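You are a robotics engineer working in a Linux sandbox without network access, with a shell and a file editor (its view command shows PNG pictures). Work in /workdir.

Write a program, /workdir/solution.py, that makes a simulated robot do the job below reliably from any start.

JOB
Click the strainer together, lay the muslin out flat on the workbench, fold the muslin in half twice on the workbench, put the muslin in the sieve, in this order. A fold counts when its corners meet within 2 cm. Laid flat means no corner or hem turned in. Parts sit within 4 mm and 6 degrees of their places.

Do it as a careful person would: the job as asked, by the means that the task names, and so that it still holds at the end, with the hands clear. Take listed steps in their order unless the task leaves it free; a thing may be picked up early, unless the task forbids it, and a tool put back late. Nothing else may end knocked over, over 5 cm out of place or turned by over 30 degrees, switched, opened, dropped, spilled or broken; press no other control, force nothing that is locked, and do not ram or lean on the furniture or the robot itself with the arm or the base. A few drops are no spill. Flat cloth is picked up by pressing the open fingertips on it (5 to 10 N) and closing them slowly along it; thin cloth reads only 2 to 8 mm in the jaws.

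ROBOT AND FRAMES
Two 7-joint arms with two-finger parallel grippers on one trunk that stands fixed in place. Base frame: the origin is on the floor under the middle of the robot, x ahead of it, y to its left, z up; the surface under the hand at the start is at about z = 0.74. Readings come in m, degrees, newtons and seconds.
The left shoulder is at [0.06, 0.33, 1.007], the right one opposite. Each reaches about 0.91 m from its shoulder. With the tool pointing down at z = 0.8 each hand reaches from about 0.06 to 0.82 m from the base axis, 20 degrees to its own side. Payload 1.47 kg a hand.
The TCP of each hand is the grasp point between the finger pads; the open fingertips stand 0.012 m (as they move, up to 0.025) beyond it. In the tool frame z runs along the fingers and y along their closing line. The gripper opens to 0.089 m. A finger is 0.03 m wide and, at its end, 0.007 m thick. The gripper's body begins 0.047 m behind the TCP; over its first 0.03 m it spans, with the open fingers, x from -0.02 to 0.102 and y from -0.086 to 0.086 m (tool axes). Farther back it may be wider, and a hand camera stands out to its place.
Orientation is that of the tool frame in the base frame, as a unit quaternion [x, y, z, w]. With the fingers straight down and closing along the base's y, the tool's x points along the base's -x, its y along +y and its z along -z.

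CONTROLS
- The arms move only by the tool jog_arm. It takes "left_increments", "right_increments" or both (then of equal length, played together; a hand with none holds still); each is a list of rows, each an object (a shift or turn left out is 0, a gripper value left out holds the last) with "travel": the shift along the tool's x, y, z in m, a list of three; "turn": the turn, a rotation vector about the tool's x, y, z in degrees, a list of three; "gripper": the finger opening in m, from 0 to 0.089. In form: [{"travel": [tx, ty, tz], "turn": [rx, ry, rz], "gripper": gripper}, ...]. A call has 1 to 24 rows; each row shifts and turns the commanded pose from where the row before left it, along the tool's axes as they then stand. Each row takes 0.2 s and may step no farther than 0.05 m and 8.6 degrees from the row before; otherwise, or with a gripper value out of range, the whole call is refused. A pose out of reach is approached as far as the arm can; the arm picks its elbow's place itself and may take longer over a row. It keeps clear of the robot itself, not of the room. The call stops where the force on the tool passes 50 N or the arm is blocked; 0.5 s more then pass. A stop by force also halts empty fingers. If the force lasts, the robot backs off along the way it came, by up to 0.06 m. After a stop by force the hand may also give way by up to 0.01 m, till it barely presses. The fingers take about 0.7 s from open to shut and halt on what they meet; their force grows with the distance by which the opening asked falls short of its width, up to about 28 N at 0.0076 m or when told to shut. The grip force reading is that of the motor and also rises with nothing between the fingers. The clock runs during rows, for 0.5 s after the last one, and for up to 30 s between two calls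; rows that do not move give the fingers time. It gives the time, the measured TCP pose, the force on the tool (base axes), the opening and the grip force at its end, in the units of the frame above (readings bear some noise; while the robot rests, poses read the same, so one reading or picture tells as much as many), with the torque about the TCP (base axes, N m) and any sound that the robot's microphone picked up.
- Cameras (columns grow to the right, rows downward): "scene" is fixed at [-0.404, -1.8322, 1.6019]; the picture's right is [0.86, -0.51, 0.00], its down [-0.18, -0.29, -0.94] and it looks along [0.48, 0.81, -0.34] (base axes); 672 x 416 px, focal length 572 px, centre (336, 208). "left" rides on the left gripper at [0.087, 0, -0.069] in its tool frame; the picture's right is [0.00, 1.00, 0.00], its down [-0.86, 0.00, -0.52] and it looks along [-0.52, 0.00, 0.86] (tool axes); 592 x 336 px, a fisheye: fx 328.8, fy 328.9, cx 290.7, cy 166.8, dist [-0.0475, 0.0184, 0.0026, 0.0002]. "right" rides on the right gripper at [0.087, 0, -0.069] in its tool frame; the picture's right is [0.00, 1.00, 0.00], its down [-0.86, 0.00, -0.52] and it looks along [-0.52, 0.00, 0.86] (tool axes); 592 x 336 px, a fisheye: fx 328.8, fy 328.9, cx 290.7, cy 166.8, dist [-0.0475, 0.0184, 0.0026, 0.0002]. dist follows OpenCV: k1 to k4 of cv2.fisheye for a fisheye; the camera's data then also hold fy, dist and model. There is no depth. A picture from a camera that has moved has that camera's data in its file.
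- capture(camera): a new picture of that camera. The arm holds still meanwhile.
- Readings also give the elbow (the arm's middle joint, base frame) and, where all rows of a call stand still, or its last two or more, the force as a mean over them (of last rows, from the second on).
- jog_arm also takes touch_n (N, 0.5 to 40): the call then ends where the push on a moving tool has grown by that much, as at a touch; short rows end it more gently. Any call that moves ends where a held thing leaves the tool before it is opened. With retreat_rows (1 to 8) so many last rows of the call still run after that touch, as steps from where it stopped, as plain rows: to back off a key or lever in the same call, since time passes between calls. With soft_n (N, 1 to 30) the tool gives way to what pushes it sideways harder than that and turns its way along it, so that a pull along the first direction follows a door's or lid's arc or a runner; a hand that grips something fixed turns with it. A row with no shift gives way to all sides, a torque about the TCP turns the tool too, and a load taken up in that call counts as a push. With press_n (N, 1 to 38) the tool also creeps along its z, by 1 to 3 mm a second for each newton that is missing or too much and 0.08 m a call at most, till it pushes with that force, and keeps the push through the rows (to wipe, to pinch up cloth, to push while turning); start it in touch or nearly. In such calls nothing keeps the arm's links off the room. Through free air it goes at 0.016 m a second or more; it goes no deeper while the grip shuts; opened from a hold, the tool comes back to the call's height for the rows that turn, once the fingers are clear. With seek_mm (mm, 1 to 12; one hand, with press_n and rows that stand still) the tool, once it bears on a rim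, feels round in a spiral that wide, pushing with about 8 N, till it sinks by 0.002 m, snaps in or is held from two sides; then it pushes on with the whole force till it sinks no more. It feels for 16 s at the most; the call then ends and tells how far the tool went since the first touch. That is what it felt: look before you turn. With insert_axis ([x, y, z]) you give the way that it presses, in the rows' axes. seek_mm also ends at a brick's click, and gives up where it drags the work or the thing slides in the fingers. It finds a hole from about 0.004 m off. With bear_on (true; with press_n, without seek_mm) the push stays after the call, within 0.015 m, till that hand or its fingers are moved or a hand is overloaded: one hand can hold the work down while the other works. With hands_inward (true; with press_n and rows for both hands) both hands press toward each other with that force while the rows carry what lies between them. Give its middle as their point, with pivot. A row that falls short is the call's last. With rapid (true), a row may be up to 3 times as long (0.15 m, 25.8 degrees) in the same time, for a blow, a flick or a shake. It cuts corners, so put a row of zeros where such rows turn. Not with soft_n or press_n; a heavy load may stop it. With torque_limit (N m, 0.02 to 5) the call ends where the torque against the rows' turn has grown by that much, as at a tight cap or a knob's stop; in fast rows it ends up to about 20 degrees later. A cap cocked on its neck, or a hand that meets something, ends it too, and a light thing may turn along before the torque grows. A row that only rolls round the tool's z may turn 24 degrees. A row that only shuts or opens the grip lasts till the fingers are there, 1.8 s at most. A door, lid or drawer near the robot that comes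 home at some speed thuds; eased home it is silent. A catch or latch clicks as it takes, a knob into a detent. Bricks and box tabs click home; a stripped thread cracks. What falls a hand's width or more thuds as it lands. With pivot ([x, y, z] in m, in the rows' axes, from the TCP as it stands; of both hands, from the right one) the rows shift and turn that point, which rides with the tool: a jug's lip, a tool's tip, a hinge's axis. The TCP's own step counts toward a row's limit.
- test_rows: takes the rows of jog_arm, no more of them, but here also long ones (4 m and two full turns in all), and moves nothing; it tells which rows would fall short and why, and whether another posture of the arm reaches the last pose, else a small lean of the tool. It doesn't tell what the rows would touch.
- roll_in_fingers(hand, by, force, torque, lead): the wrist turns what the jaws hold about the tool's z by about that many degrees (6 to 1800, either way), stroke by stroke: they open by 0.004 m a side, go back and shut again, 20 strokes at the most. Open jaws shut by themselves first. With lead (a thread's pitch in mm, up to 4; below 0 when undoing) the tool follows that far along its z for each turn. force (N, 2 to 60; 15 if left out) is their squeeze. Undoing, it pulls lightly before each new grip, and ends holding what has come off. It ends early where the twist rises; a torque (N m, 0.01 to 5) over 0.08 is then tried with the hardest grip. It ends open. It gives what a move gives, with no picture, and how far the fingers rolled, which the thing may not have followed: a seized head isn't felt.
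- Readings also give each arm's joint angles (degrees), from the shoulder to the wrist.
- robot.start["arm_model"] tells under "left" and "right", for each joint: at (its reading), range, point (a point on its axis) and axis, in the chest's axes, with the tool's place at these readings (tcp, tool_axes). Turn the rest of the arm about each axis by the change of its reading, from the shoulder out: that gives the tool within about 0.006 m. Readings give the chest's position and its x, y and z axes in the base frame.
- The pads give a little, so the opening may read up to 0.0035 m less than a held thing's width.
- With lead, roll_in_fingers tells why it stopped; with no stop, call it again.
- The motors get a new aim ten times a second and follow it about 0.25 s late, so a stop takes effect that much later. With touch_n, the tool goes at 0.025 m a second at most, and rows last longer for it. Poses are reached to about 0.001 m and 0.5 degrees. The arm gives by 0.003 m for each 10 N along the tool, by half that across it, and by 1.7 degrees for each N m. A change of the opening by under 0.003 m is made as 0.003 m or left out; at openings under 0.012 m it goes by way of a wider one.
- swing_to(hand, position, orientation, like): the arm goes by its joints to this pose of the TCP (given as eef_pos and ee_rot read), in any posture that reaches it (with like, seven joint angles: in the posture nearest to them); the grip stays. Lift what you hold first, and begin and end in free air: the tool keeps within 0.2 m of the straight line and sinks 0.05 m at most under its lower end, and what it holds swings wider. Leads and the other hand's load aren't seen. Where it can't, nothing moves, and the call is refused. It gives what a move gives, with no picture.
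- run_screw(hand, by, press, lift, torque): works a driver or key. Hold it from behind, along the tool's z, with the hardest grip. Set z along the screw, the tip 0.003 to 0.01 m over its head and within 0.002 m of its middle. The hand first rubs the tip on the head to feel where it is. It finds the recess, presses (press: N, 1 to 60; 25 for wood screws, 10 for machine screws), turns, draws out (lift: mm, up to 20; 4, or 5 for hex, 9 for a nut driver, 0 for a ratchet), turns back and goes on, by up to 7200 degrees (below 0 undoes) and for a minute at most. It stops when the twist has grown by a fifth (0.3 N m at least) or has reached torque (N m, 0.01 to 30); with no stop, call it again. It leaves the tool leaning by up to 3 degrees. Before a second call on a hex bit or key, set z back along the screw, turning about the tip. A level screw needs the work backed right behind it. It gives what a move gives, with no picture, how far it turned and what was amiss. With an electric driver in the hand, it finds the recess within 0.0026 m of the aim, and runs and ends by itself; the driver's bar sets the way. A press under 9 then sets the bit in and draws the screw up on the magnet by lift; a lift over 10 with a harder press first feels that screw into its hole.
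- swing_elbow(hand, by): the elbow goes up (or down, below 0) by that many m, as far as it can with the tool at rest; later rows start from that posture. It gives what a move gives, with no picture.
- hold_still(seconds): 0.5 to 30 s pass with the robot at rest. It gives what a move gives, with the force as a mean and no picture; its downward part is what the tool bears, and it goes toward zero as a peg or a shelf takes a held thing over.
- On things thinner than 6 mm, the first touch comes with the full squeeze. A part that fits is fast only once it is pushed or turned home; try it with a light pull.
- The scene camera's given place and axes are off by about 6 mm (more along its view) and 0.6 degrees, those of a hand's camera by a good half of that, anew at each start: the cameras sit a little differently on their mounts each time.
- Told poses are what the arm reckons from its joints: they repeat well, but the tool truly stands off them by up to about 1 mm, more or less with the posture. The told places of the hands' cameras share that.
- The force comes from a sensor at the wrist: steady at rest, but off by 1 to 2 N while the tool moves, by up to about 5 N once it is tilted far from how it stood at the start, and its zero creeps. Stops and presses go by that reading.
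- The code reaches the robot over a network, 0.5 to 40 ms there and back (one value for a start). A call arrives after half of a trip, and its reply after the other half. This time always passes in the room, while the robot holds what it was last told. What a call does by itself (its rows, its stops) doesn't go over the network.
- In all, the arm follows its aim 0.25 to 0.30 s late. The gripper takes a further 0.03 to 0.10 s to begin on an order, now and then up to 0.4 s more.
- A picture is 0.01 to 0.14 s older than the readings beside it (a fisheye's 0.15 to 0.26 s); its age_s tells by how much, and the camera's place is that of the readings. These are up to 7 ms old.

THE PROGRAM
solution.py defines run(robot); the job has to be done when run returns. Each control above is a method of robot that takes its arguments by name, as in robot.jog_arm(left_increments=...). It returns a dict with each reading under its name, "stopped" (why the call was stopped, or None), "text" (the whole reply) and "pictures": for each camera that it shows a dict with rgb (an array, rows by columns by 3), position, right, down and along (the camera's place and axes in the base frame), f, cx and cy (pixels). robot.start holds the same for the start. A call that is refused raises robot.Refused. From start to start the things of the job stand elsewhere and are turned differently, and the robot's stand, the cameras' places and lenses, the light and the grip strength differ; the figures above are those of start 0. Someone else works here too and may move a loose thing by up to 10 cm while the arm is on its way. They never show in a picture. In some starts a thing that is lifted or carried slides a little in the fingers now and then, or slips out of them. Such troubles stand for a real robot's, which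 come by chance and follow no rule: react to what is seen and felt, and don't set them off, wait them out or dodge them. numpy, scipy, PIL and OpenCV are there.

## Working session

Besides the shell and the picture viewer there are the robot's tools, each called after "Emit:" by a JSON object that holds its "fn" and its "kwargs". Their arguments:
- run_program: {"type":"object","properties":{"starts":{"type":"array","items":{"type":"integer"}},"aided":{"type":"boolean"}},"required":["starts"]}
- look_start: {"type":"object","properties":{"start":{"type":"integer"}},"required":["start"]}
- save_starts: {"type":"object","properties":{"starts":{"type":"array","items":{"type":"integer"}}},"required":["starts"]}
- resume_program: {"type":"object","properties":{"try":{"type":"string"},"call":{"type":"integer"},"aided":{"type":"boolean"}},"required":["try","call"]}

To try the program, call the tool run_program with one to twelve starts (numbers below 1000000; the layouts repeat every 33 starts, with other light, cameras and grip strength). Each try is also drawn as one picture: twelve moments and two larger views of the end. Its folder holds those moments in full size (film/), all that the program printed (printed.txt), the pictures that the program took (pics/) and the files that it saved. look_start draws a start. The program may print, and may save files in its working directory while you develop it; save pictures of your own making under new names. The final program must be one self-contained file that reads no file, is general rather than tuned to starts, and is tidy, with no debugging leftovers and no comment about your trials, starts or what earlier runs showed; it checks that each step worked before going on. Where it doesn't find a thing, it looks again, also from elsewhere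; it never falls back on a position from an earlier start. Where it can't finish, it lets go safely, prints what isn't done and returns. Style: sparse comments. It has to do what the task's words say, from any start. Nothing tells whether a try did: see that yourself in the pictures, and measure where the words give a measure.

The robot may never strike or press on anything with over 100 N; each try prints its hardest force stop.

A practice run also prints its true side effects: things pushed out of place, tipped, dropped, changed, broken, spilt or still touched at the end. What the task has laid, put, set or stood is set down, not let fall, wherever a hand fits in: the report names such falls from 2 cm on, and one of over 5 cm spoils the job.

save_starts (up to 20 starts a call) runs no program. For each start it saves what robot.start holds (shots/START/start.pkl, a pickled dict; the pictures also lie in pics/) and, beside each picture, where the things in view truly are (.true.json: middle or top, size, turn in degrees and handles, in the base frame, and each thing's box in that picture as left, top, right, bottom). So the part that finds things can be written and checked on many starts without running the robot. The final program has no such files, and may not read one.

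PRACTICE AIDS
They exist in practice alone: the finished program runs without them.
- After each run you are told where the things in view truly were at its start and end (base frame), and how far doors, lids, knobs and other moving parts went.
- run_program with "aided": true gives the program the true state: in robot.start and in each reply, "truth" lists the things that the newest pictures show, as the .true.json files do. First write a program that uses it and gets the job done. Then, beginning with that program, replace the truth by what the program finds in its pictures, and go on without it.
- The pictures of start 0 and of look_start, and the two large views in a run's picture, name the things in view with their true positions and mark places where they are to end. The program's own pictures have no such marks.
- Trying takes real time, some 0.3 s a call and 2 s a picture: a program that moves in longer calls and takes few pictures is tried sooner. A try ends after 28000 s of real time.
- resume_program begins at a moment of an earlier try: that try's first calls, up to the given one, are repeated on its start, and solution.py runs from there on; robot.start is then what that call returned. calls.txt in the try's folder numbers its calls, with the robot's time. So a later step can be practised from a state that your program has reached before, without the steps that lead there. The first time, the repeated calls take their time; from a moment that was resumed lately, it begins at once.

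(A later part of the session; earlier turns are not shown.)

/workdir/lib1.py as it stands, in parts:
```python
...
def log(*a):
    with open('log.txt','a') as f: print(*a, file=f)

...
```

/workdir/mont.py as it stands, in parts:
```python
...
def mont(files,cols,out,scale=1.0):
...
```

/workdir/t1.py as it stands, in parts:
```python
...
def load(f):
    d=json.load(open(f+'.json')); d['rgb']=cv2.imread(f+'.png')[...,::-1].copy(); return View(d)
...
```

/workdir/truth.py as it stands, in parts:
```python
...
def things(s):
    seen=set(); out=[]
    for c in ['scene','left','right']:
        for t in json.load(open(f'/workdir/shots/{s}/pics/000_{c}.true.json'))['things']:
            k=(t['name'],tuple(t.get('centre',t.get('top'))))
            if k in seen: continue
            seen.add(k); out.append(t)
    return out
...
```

```bash
cd /workdir; ls; cat lib1.py; cat e2.py; ls runs | tail -20; ls runs/032_start99
```

```text
e1.py
e2.py
lay.py
lib0.py
lib1.py
mont.py
pics
runs
shots
show.py
solution.py
start0
t1.py
tmp
truth.py
import time, pickle
import numpy as np
import cv2
from scipy.optimize import least_squares
from scipy.spatial.transform import Rotation as Rot

DOWN = np.diag([-1.0, 1.0, -1.0])
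UP = np.array([0.0, 0.0, 1.0])
HANDS = ('left', 'right')
np.set_printoptions(precision=4, suppress=True, linewidth=200)

def log(*a):
    with open('log.txt','a') as f: print(*a, file=f)

def rot(axis, deg): return Rot.from_euler(axis, deg, degrees=True).as_matrix()
def about(axis, deg): return Rot.from_rotvec(unit(axis) * deg, degrees=True).as_matrix()
def ori(yaw=0.0, pitch=0.0, roll=0.0): return rot('z', yaw) @ DOWN @ rot('y', pitch) @ rot('x', roll)
def unit(v):
    v = np.asarray(v, float); return v / max(np.linalg.norm(v), 1e-12)
def xyz(p, z): return np.array([p[0], p[1], z], float)
def tip(w): return -0.030 + np.sqrt(0.055 ** 2 - (0.0355 - (0.089 - w) / 2) ** 2)

class View:
    def __init__(s, pic):
        s.rgb = np.asarray(pic['rgb'])
        s.p = np.array(pic['position'], float)
        s.R = np.array([pic['right'], pic['down'], pic['along']], float).T
        s.f = np.array([pic['f'], pic.get('fy', pic['f'])]); s.c = np.array([pic['cx'], pic['cy']])
        s.k = np.array(pic['dist']) if pic.get('model') == 'fisheye' else None
    def project(s, P):
        q = (np.asarray(P, float) - s.p) @ s.R
        if s.k is None: return q[..., :2] / q[..., 2:] * s.f + s.c
        r = np.maximum(np.hypot(q[..., 0], q[..., 1]), 1e-9)
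        t = np.arctan2(r, q[..., 2]); t2 = t * t
        d = t * (1 + t2 * (s.k[0] + t2 * (s.k[1] + t2 * (s.k[2] + t2 * s.k[3]))))
        return q[..., :2] * (d / r)[..., None] * s.f + s.c
    def rays(s, uv):
        m = (np.asarray(uv, float) - s.c) / s.f
        d = np.maximum(np.linalg.norm(m, axis=-1), 1e-9)
        t = d.copy()
        if s.k is None: t = np.arctan(d)
        else:
            for _ in range(6):
                t2 = t * t
                t = d / (1 + t2 * (s.k[0] + t2 * (s.k[1] + t2 * (s.k[2] + t2 * s.k[3]))))
        return np.concatenate([m * (np.sin(t) / d)[..., None], np.cos(t)[..., None]], -1) @ s.R.T
    def on_plane(s, uv, z):
        r = s.rays(uv)
        return s.p + r * ((z - s.p[2]) / r[..., 2:])
    def ortho(s, centre, half, z=0.74, res=0.001):
        n = int(2 * half / res)
        a = half - (np.arange(n) + 0.5) * res
        X, Y = np.meshgrid(centre[0] + a, centre[1] + a, indexing='ij')
        uv = s.project(np.dstack([X, Y, np.full_like(X, z)])).astype(np.float32)
        return cv2.remap(s.rgb, uv[..., 0], uv[..., 1], cv2.INTER_LINEAR)

class Chain:
    def __init__(s, model, origin, axes):
        s.at = np.array(model['at']); s.lim = np.array(model['range'])
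        A = np.array(axes).T
        s.pts = np.array(model['point']) @ A.T + origin
        s.axes = np.array(model['axis']) @ A.T
        s.axes /= np.linalg.norm(s.axes, axis=1)[:, None]
        s.tcp = A @ model['tcp'] + origin
        s.R0 = A @ np.array(model['tool_axes']).T
    def fk(s, q):
        R, t = np.eye(3), np.zeros(3)
        pts, axes = [], []
        turns = Rot.from_rotvec(s.axes * np.radians(q - s.at)[:, None]).as_matrix()
        for p, a, T in zip(s.pts, s.axes, turns):
            pts.append(R @ p + t); axes.append(R @ a)
            t = t + R @ (p - T @ p); R = R @ T
        return R @ s.tcp + t, R @ s.R0, np.array(pts), np.array(axes)
    def ik(s, p, R, q):
        q = np.array(q, float)
        for _ in range(80):
            p1, R1, pts, axes = s.fk(q)
            e = np.r_[p - p1, 0.2 * Rot.from_matrix(R @ R1.T).as_rotvec()]
            if np.linalg.norm(e) < 3e-4: return q
            J = np.c_[np.cross(axes, p1 - pts), 0.2 * axes].T
            w = np.array([1, 1, 0.15, 1, 1, 1, 1])
            J = J * w
            dq = np.degrees(w * (J.T @ np.linalg.solve(J @ J.T + 2e-4 * np.eye(6), e)))
            q = q + dq * min(1, 20 / np.abs(dq).max())
            q[6] = (q[6] + 180) % 360 - 180
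            q[:6] = np.clip(q[:6], s.lim[:6, 0] + 3, s.lim[:6, 1] - 3)
        return None
    def posture(s, p, R):
        az = np.degrees(np.arctan2(p[1] - s.pts[0][1], p[0] - s.pts[0][0]))
        q = np.array([az * np.sign(s.axes[0][2]), 10, 0, 115, 0, 55, 0.0])
        q[6] = min(range(-165, 180, 30), key=lambda a: -np.trace(R.T @ s.fk(np.r_[q[:6], a])[1]))
        return s.ik(p, R, q)

class Bot:
    def __init__(s, robot):
        s.r = robot; s.s = dict(robot.start); s.n = 0; s.t0 = time.time()
        if 'left_eef_pos' not in s.s: s.s.update(robot.hold_still(seconds=0.5))
        model = robot.start.get('arm_model') or MODEL
        s.chain = {h: Chain(model[h], np.array(s.s['chest position']), s.s['chest axes']) for h in HANDS}
        s.truth = robot.start.get('truth')
    def pos(s, h): return np.array(s.s[h + '_eef_pos'], float)
    def rot(s, h): return Rot.from_quat(s.s[h + '_ee_rot']).as_matrix()
    def force(s, h): return np.array(s.s[h + '_contact_force'])
    def take(s, r):
        s.s.update(r)
        if r.get('truth'): s.truth = r['truth']
        extra = [l for l in r['text'].split('\n') if not l.startswith(('time', 'left_', 'right_', 'chest', 'right joints', 'left joints', 'truth', 'taken'))]
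        if extra or r['stopped']: log('   !!', extra)
        return r
    def rows(s, h, poses):
        p, R = s.pos(h), s.rot(h); out = []
        for pose in poses:
            row = {'travel': (R.T @ (pose[0] - p)).tolist(), 'turn': Rot.from_matrix(R.T @ pose[1]).as_rotvec(degrees=True).tolist()}
            if len(pose) > 2 and pose[2] is not None: row['gripper'] = float(pose[2])
            out.append(row); p, R = pose[:2]
        return out
    def play(s, paths, **k):
        n = len(next(iter(paths.values())))
        rows = {h: s.rows(h, ps) for h, ps in paths.items()}
        for i in range(0, n, 24):
            s.take(s.r.jog_arm(**{h + '_increments': r[i:i + 24] for h, r in rows.items()}, **k))
            if s.s['stopped']: break
        for h, ps in paths.items():
            log('  ', h, 'at', s.pos(h), 'err', np.round((s.pos(h) - ps[-1][0]) * 1000, 1), np.round(Rot.from_matrix(ps[-1][1].T @ s.rot(h)).as_rotvec(degrees=True), 1), np.round(s.s[h + '_joint angles']).astype(int), 'F', s.s[h+'_contact_force'], 'g', s.s[h+'_opening'], s.s[h+'_grip_force'], 't', s.s['time'], 'wall %.0f' % (time.time() - s.t0))
        return s.s
    def go(s, ways, step=0.04, ang=7.5, **k):
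        """ways: hand -> list of (p, R or None, g or None)"""
        cur = {h: (s.pos(h), s.rot(h)) for h in ways}; paths = {h: [] for h in ways}
        for i in range(len(next(iter(ways.values())))):
            seg = {}; n = 1
            for h, w in ways.items():
                w = list(w[i]) + [None, None]
                p = cur[h][0] if w[0] is None else np.array(w[0], float); R = cur[h][1] if w[1] is None else w[1]
                rv = Rot.from_matrix(cur[h][1].T @ R).as_rotvec(degrees=True)
                n = int(max(n, np.ceil(np.linalg.norm(p - cur[h][0]) / step), np.ceil(np.linalg.norm(rv) / ang)))
                seg[h] = (p, R, rv, w[2])
            for h, (p, R, rv, g) in seg.items():
                for j in range(1, n + 1):
                    paths[h].append((cur[h][0] + (p - cur[h][0]) * j / n, cur[h][1] @ Rot.from_rotvec(rv * j / n, degrees=True).as_matrix(), g))
                cur[h] = (p, R)
        return s.play(paths, **k)
    def move(s, h, p, R=None, g=None, **k): return s.go({h: [(p, R, g)]}, **k)
    def swing(s, h, p, R):
        q = s.chain[h].posture(np.array(p, float), R)
        k = {} if q is None else {'like': q.tolist()}
        s.take(s.r.swing_to(hand=h, position=[float(a) for a in p], orientation=Rot.from_matrix(R).as_quat().tolist(), **k))
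        log('  ', h, 'swing', s.pos(h), 'err', np.round((s.pos(h) - p) * 1000, 1), None if q is None else np.round(q), np.round(s.s[h + '_joint angles']), 't', s.s['time'])
    def grip(s, h, g): return s.move(h, None, None, g)
    def cap(s, c, name=None):
        r = s.take(s.r.capture(camera=c))
        p = r['pictures'][c]
        s.n += 1
        pickle.dump((p, {k: v for k, v in s.s.items() if k != 'pictures'}), open('cap_%03d_%s.pkl' % (s.n, name or c), 'wb'))
        return View(p)
    def thing(s, name): return [t for t in s.truth if t['name'] == name]
    def cloth(s):
        m = s.thing('muslin')
        if not m: print('no muslin in truth'); return None
        m = m[0]; c = np.array(m['own_corners'])
        a = ('CLOTH', s.s['time'], (c*1000).round().astype(int).tolist(), {k: v for k, v in m.items() if k not in ('name', 'box', 'corners', 'centre', 'own_corners')}, 'sides', (np.linalg.norm(c - np.roll(c, -1, 0), axis=1)*1000).round().astype(int), s.s['left_opening'], s.s['right_opening']); print(*a); log(*a)
        return c

MODEL = {'left': {'at': [122.15, -31.5, -97.94, 101.9, -32.36, 75.69, -148.24], 'range': [[-175.0, 175.0], [-116.0, 118.0], [-175.0, 175.0], [-3.0, 181.0], [-175.0, 175.0], [-95.0, 178.0], [-175.0, 175.0]], 'point': [[0.06, 0.33, 0.0], [0.06, 0.33, 0.0], [0.1415, 0.4596, 0.2498], [0.1888, 0.4372, 0.246], [0.5066, 0.2894, 0.2251], [0.5066, 0.2894, 0.2251], [0.5714, 0.2495, 0.1282]], 'axis': [[0.0, 0.0, -1.0], [0.8467, -0.5321, 0.0], [-0.278, -0.4424, -0.8527], [0.3325, 0.7885, -0.5175], [-0.8245, 0.5094, 0.2464], [0.5259, 0.8505, 0.0016], [-0.0015, -0.0009, 1.0]], 'slides': [False, False, False, False, False, False, False], 'tcp': [0.5717, 0.2497, -0.0216], 'tool_axes': [[-1.0, -0.0004, -0.0015], [-0.0004, 1.0, 0.0009], [0.0015, 0.0009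, -1.0]]}, 'right': {'at': [82.83, -23.05, -51.71, 124.88, -18.96, 70.91, -140.16], 'range': [[-175.0, 175.0], [-116.0, 118.0], [-175.0, 175.0], [-3.0, 181.0], [-175.0, 175.0], [-95.0, 178.0], [-175.0, 175.0]], 'point': [[0.06, -0.33, 0.0], [0.06, -0.33, 0.0], [0.0457, -0.4438, 0.2696], [0.0903, -0.4193, 0.2823], [0.3732, -0.2157, 0.2395], [0.3732, -0.2157, 0.2395], [0.4315, -0.167, 0.1425]], 'axis': [[0.0, 0.0, 1.0], [-0.9922, 0.1249, 0.0], [-0.0489, -0.3884, 0.9202], [-0.5246, 0.794, 0.3073], [0.7252, 0.6058, -0.3272], [-0.6411, 0.7675, 0.0002], [-0.0003, 0.0, -1.0]], 'slides': [False, False, False, False, False, False, False], 'tcp': [0.4315, -0.167, -0.0073], 'tool_axes': [[-1.0, -0.0005, 0.0003], [-0.0005, 1.0, 0.0001], [-0.0003, 0.0, -1.0]]}}

CAM = np.array([0.087, 0.0, -0.069])
def look_pose(target, dist, yaw, lean=0.0, aim=25.0):
    """tool pose whose camera sees target at `aim` degrees from tool z, the ray leaning `lean` from the vertical"""
    R = ori(yaw, aim - lean)
    ray = R @ np.array([-np.sin(np.radians(aim)), 0, np.cos(np.radians(aim))])
    return np.array(target) - ray * dist - R @ CAM, R

def pinch(b, h, xy, R, w=0.04, n=7, pics=True):
    z = R[:, 2]
    b.go({h: [(xyz(xy, 0.74) - z * (tip(w) + 0.06), R, w), (xyz(xy, 0.74) - z * (tip(w) + 0.008), R, w)]})
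    if pics: b.cap(h)
    b.move(h, xyz(xy, 0.74) - z * (tip(w) - 0.01), R, w, touch_n=3, step=0.002)
    P, R = b.pos(h), b.rot(h)
    b.play({h: [(P, R, w)] * 3 + [(P, R, g) for g in np.linspace(w, 0, 9)[1:]] + [(P, R, 0)] * 2}, press_n=n)
    if pics: b.cap(h); b.cloth()

def pinchN(b, spec, w, n=7, rows=12):
    at = lambda h, d: xyz(spec[h][0], 0.74 + d) - spec[h][1][:, 2] * tip(w)
    b.go({h: [(at(h, 0.04), spec[h][1], w), (at(h, 0.010), spec[h][1], w)] for h in spec})
    for h in spec: b.move(h, at(h, -0.01), spec[h][1], w, touch_n=3, step=0.002)
    b.play({h: [(b.pos(h), b.rot(h), g) for g in [w] * 3 + list(np.linspace(w, 0, rows + 1)[1:]) + [0, 0]] for h in spec}, press_n=n)

def slide(b, h, xy, yaw, d, turn, n=3):
    w = 0.089; R = ori(yaw)
    b.move(h, xyz(xy, 0.84), R, w)
    b.move(h, xyz(xy, 0.74 + tip(w) + 0.012), R, w)
    b.move(h, xyz(xy, 0.74 + tip(w) - 0.01), R, w, touch_n=1.5, step=0.0015)
    P, R = b.pos(h), b.rot(h)
    k = int(max(np.linalg.norm(d) / 0.012, abs(turn) / 5, 3))
    b.play({h: [(P, R)] * 1 + [(P + xyz(d, 0) * f, rot('z', turn * f) @ R) for f in np.linspace(0, 1, k + 1)[1:]]}, press_n=n)
    b.move(h, b.pos(h) + UP * 0.10)
def az(v): return np.degrees(np.arctan2(v[1], v[0]))
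def wrap(a): return (a + 180) % 360 - 180
def scoop(b, h, XE, Y, yaw=-90):
    sg = 1 if yaw == -90 else -1
    R = ori(yaw, 0, -33 * sg); W = 0.085
    def low(x, z, w): return (np.array([x, Y, z]) + sg * R[:, 1] * w / 2 - R[:, 2] * tip(w), R, w)
    b.go({h: [low(XE - 0.02, 0.82, W), low(XE - 0.036, 0.745, W), low(XE - 0.024, 0.725, W), low(XE - 0.004, 0.712, W)]}, step=0.02)
    b.play({h: [low(XE - 0.004, z, W) for z in np.linspace(0.712, 0.745, 7)] + [low(XE - 0.004, 0.745, g) for g in np.linspace(W, 0.0, 12)]})
def tipat(x, y, z, roll, yaw=-90):
    R = ori(yaw, 0, roll if yaw == -90 else -roll); return (np.array([x, y, z]) - R[:, 2] * 0.0245, R, None)
def run(robot):
    b = Bot(robot)
    def see(h, name, *a, **k):
        try:
            b.swing(h, *look_pose(*a, **k)); b.cap(h, name)
        except robot.Refused as e: print('refused', name, e)
    B = b.thing('catch basin')[0]['centre']; M = b.thing('muslin')[0]['centre']
    see('right', 'R1', [0.50, -0.27, 0.74], 0.48, 180, 0)
    for y in (-60, -180, -300): see('right', 'RB', B, 0.30, y, 15)
    see('right', 'RM', M, 0.36, 180, -25)
    parts = {}
    for n, a in (('L1', ([0.53, 0.35, 0.76], 0.48, 180, 0)), ('L2', ([0.5, 0.37, 0.76], 0.42, 90, 30)), ('L3', ([0.5, 0.30, 0.76], 0.42, 270, 30)), ('L4', ([0.55, 0.35, 0.76], 0.42, 180, -30))):
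        see('left', n, *a)
        for t in b.truth:
            if t['name'] in ('stand leg', 'drain plug'): parts[(round(t['centre'][0], 2), round(t['centre'][1], 2))] = t
    for k, t in enumerate(parts.values()):
        if t['tilt'] > 20 or t['name'] == 'drain plug' or k == 2:
            see('left', 'LC', t['centre'], 0.21, (90, 270, 180)[k % 3], 10)
024_start7
025_start7
026_start7
027_start7
028_start7
029_start7
030_start7
031_start7
032_start100
032_start101
032_start102
032_start103
032_start104
032_start105
032_start106
032_start107
032_start108
032_start109
032_start110
032_start99
calls.txt
cap_001_R1.pkl
cap_002_RB.pkl
cap_003_RB.pkl
cap_004_RB.pkl
cap_005_RM.pkl
cap_006_L1.pkl
cap_007_L2.pkl
cap_008_L3.pkl
cap_009_L4.pkl
cap_010_LC.pkl
cap_011_LC.pkl
film
film.png
log.txt
pics
printed.txt
solution.py
```

```bash
cd /workdir; cat truth.py mont.py show.py lay.py t1.py; ls shots/0 shots/0/pics; cat shots/0/pics/*scene*.true.json | head -150
```

```text
import json,pickle
def things(s):
    seen=set(); out=[]
    for c in ['scene','left','right']:
        for t in json.load(open(f'/workdir/shots/{s}/pics/000_{c}.true.json'))['things']:
            k=(t['name'],tuple(t.get('centre',t.get('top'))))
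            if k in seen: continue
            seen.add(k); out.append(t)
    return out
def start(s): return pickle.load(open(f'/workdir/shots/{s}/start.pkl','rb'))
import sys,cv2,numpy as np
def mont(files,cols,out,scale=1.0):
    ims=[cv2.imread(f) if isinstance(f,str) else f for f in files]
    h=max(i.shape[0] for i in ims); w=max(i.shape[1] for i in ims)
    rows=(len(ims)+cols-1)//cols
    M=np.zeros((rows*h,cols*w,3),np.uint8)
    for k,i in enumerate(ims):
        M[k//cols*h:k//cols*h+i.shape[0],k%cols*w:k%cols*w+i.shape[1]]=i
    if scale!=1: M=cv2.resize(M,None,fx=scale,fy=scale,interpolation=cv2.INTER_AREA if scale<1 else cv2.INTER_CUBIC)
    cv2.imwrite(out,M)
if __name__=='__main__':
    mont(sys.argv[4:],int(sys.argv[2]),sys.argv[1],float(sys.argv[3]))
import sys,glob,os,cv2,numpy as np
from mont import mont
def last(): return sorted(glob.glob('/workdir/runs/*'),key=lambda p:int(os.path.basename(p).split('_')[0]))[-1]
def rundir(a): return last() if a=='.' else glob.glob('/workdir/runs/%03d_*'%int(a))[0]
if __name__=='__main__':
    d=rundir(sys.argv[1]); cols=int(sys.argv[2]); sc=float(sys.argv[3])
    fs=[f for f in sorted(glob.glob(d+'/pics/*.png')) if not os.path.basename(f).startswith('000')]
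    if len(sys.argv)>4:
        a=sys.argv[4]
        if ':' in a: fs=eval('fs['+a+']')
        else: fs=[f for f in fs if int(os.path.basename(f).split('_')[0]) in map(int,sys.argv[4:])]
    ims=[]
    for f in fs:
        i=cv2.imread(f)
        i=cv2.resize(i,(543,336)) if 'scene' in f else i[::-1,::-1].copy()
        cv2.putText(i,os.path.basename(f)[:-4],(3,15),0,0.55,(0,255,255),1); ims.append(i)
    mont(ims,cols,'/workdir/tmp/m.jpg',sc); print(d,len(ims))
from truth import *
import numpy as np, cv2
from mont import mont
def rect(t):
    c=np.array(t.get('centre',t.get('top'))[:2]); a=np.radians(t['yaw']); R=np.array([[np.cos(a),-np.sin(a)],[np.sin(a),np.cos(a)]])
    s=np.array(t['size'][:2])/2
    if t['name']=='stand leg' and t['tilt']>45: s=np.array([0.011,0.041])
    return c+(np.array([[1,1],[1,-1],[-1,-1],[-1,1]])*s)@R.T
if __name__=='__main__':
  ims=[]
  for s in range(33):
    T=things(s); im=np.full((260,400,3),255,np.uint8)
    px=lambda P:np.c_[(0.72-P[:,1])*300,(1.05-P[:,0])*300]
    for t in T:
        if t['name'] in('muslin','sieve'): continue
        cv2.polylines(im,[(px(rect(t))*16).astype(np.int32)],True,{'catch basin':(255,0,0),'mesh tray':(0,160,0),'drain plug':(0,0,255),'stand leg':(0,0,0)}.get(t['name'],(90,140,180)),1,cv2.LINE_AA,4)
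    B=rect([t for t in T if t['name']=='catch basin'][0]); D=[t for t in T if t['name']=='strainer board']
    g=rect(D[0])[:,1].min()-B[:,1].max() if D else 0
    cv2.putText(im,'%d gap %.3f'%(s,g),(5,15),0,0.5,(0,0,0)); ims.append(im); print(s,round(g,3),end='; ')
  mont(ims,5,'tmp/m.jpg',0.95)
from lib1 import *
import json
from mont import mont
def load(f):
    d=json.load(open(f+'.json')); d['rgb']=cv2.imread(f+'.png')[...,::-1].copy(); return View(d)
if __name__=='__main__':
  print(json.load(open('runs/003_start1/pics/014_right.json')))
  ims=[]
  for n,z in (('009',0.764),('014',0.764),('016',0.764),('014',0.754),('016',0.754),('009',0.754)):
    v=load('runs/003_start1/pics/%s_right'%n)
    c=np.array([0.469,-0.304]); a=np.arange(-0.125,0.125,0.0004)
    U,V=np.meshgrid(-a,-a,indexing='ij'); P=np.dstack([U,V,0*U])@rot('z',-6).T+xyz(c,z)
    uv=v.project(P).astype(np.float32); o=cv2.remap(v.rgb,uv[...,0],uv[...,1],cv2.INTER_CUBIC)[...,::-1].copy()
    o=np.clip(o*1.6,0,255).astype(np.uint8)
    for k in (-0.11,-0.085,0,0.085,0.11):
        i=int(round((0.125-k)/0.0004)); o[i,::4]=255; o[::4,i]=255
    ims.append(o)
  mont(ims,3,'tmp/m.jpg')
shots/0:
pics
start.pkl

shots/0/pics:
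000_left.json
000_left.png
000_left.true.json
000_right.json
000_right.png
000_right.true.json
000_scene.json
000_scene.png
000_scene.true.json
{"time_s": 0.0, "things": [{"name": "catch basin", "centre": [0.508, -0.246, 0.758], "size": [0.22, 0.22, 0.036], "yaw": -90.0, "tilt": 0, "foot_top_z": [0.74, 0.776], "box": [285, 230, 370, 275]}, {"name": "mesh tray", "centre": [0.729, 0.434, 0.773], "size": [0.224, 0.224, 0.048], "yaw": -93.0, "tilt": 0, "foot_top_z": [0.749, 0.797], "box": [264, 172, 328, 198]}, {"name": "drain plug", "centre": [0.534, 0.292, 0.766], "size": [0.03, 0.03, 0.034], "yaw": 14.0, "tilt": 0, "foot_top_z": [0.749, 0.783], "box": [267, 198, 274, 206]}, {"name": "stand leg", "centre": [0.418, 0.408, 0.781], "size": [0.022, 0.022, 0.082], "yaw": -50.0, "tilt": 0, "foot_top_z": [0.74, 0.822], "box": [231, 186, 237, 205]}, {"name": "stand leg", "centre": [0.52, 0.482, 0.79], "size": [0.022, 0.022, 0.082], "yaw": -145.0, "tilt": 0, "foot_top_z": [0.749, 0.831], "box": [247, 177, 252, 194]}, {"name": "stand leg", "centre": [0.561, 0.403, 0.79], "size": [0.022, 0.022, 0.082], "yaw": 36.0, "tilt": 0, "foot_top_z": [0.749, 0.831], "box": [262, 180, 268, 198]}, {"name": "stand leg", "centre": [0.752, 0.26, 0.781], "size": [0.022, 0.022, 0.082], "yaw": -88.0, "tilt": 0, "foot_top_z": [0.74, 0.822], "box": [315, 184, 320, 202]}, {"name": "muslin", "centre": [0.76, -0.287, 0.759], "corners": [[0.63, -0.221, 0.742], [0.704, -0.42, 0.744], [0.829, -0.364, 0.749], [0.845, -0.211, 0.741]], "top_z": 0.802, "own_corners": [[0.853, -0.225, 0.741], [0.817, -0.337, 0.741], [0.767, -0.439, 0.754], [0.63, -0.221, 0.742]], "lies_open": 0.35, "box": [359, 222, 420, 261]}, {"name": "workbench", "top": [0.78, 0.3, 0.74], "size": [1.48, 0.78], "yaw": -90.0}, {"name": "sieve", "top":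 [0.729, 0.434, 0.767], "size": [0.208, 0.208], "yaw": -93.0}, {"name": "strainer board", "centre": [0.639, 0.39, 0.751], "size": [0.25, 0.365, 0.023], "yaw": -86.0, "tilt": 0, "foot_top_z": [0.74, 0.763], "box": [237, 188, 331, 213]}]}
```

```bash
cd /workdir; python3 - <<'E'
import glob,pickle,cv2,numpy as np
from mont import mont
for s in (100,101):
    ims=[]
    for f in sorted(glob.glob(f'runs/032_start{s}/cap_*.pkl')):
        p,st=pickle.load(open(f,'rb')); i=np.asarray(p['rgb'])[::-1,::-1,::-1].copy()
        cv2.putText(i,f.split('cap_')[1][:-4],(3,15),0,0.55,(0,255,255),1); ims.append(i)
    mont(ims[:12],3,f'tmp/s{s}.jpg')
E
```

```text
(no output)
```

View /workdir/tmp/s100.jpg

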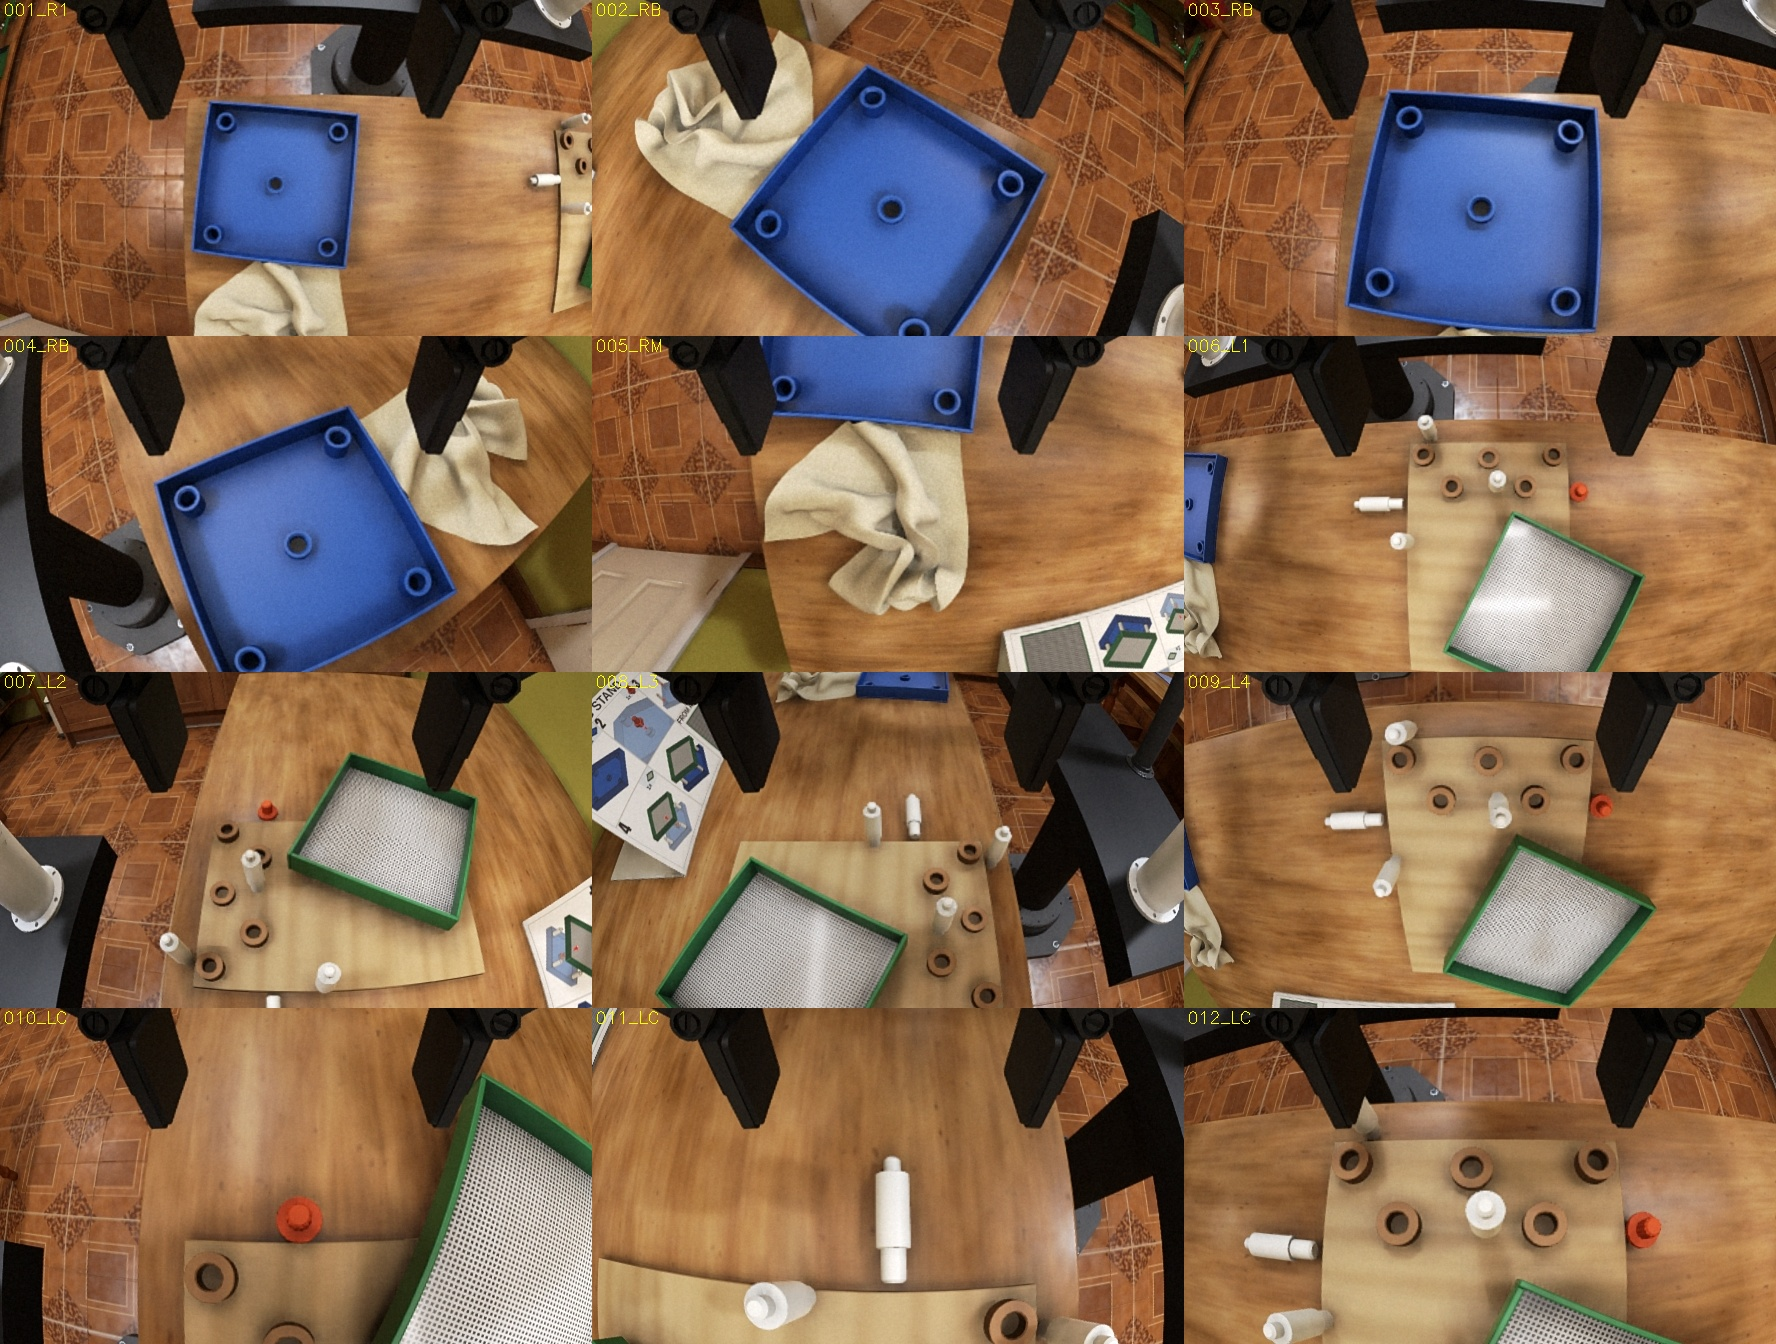

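View /workdir/tmp/s101.jpg

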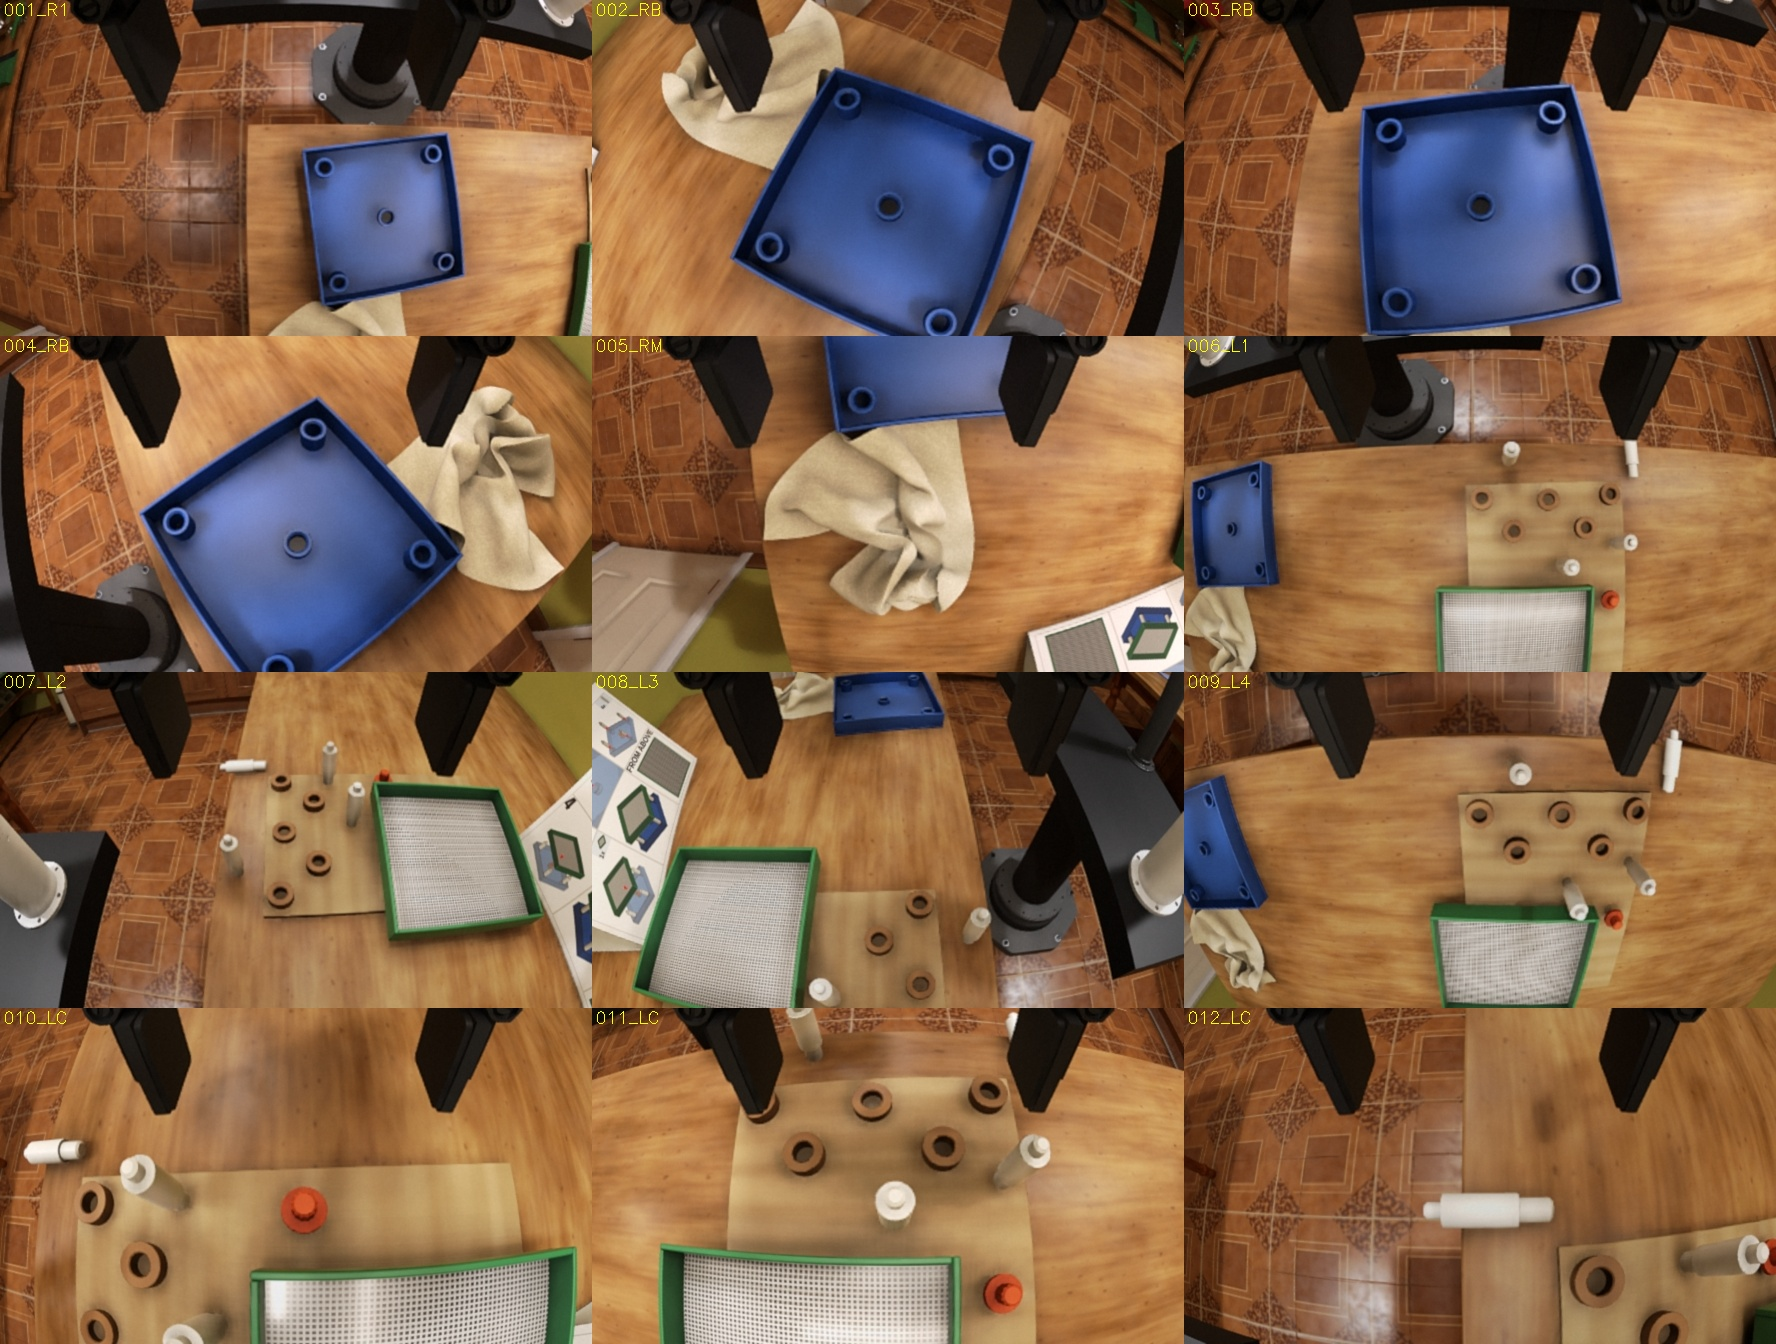

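View /workdir/start0/pics/000_scene.png

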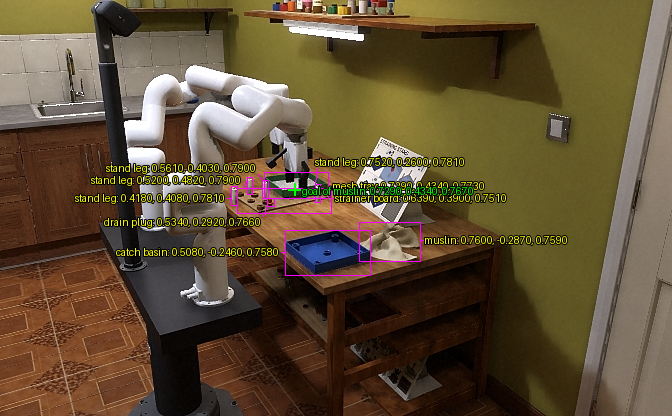

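```bash
cd /workdir; cat > feat.py <<'E'
import glob,pickle,cv2,numpy as np,sys
from mont import mont
fs=[glob.glob(f'runs/032_start{s}/cap_{n:03d}*.pkl')[0] for s,n in ((101,7),(101,10),(100,8),(104,6),(105,5),(107,9))]
ims=[]
for f in fs:
    p,st=pickle.load(open(f,'rb')); i=np.asarray(p['rgb'])[::-1,::-1].astype(np.float32)
    L=np.log(cv2.GaussianBlur(i,(0,0),0.8)+6)
    a=L[...,2]-L[...,0]; b=L[...,1]-(L[...,0]+L[...,2])/2
    ims+= [i[...,::-1].astype(np.uint8), cv2.applyColorMap(np.clip((a+1.3)/1.5*255,0,255).astype(np.uint8),cv2.COLORMAP_TURBO), cv2.applyColorMap(np.clip((b+0.25)/0.6*255,0,255).astype(np.uint8),cv2.COLORMAP_TURBO)]
mont(ims,3,'tmp/m.jpg',0.9)
E
python3 feat.py; python3 - <<'E'
import sys; sys.path.insert(0,'/workdir')
from truth import *
import numpy as np
for s in range(33):
    T=things(s); W=[t for t in T if t['name']=='workbench'][0]
    xe=W['top'][0]-0.39; yr=W['top'][1]-0.74
    f=lambda t:'(%.2f %.2f%s)'%(t['centre'][0],t['centre'][1],' T%d'%t['tilt'] if t['tilt']>2 else '')
    print(s,'xe %.2f yr %.2f'%(xe,yr),'L',*[f(t) for t in T if t['name']=='stand leg'],'P',*[f(t) for t in T if t['name']=='drain plug'],'T',*[f(t)+'%d'%(t['yaw']%90) for t in T if t['name']=='mesh tray'])
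E
```

```text
0 xe 0.39 yr -0.44 L (0.42 0.41) (0.52 0.48) (0.56 0.40) (0.75 0.26) P (0.53 0.29) T (0.73 0.43)87
1 xe 0.34 yr -0.44 L (0.47 0.18 T90) (0.45 0.37) (0.53 0.23) (0.36 0.27) P (0.45 0.49) T (0.63 0.44)64
2 xe 0.39 yr -0.34 L (0.54 0.55) (0.57 0.46) (0.40 0.59 T90) (0.41 0.38) P (0.63 0.54) T (0.71 0.39 T3)89
3 xe 0.34 yr -0.44 L (0.46 0.46) (0.36 0.22) (0.51 0.24) (0.36 0.44 T90) P (0.35 0.36) T (0.65 0.40)78Traceback (most recent call last):
  File "<stdin>", line 5, in <module>
IndexError: list index out of range
```

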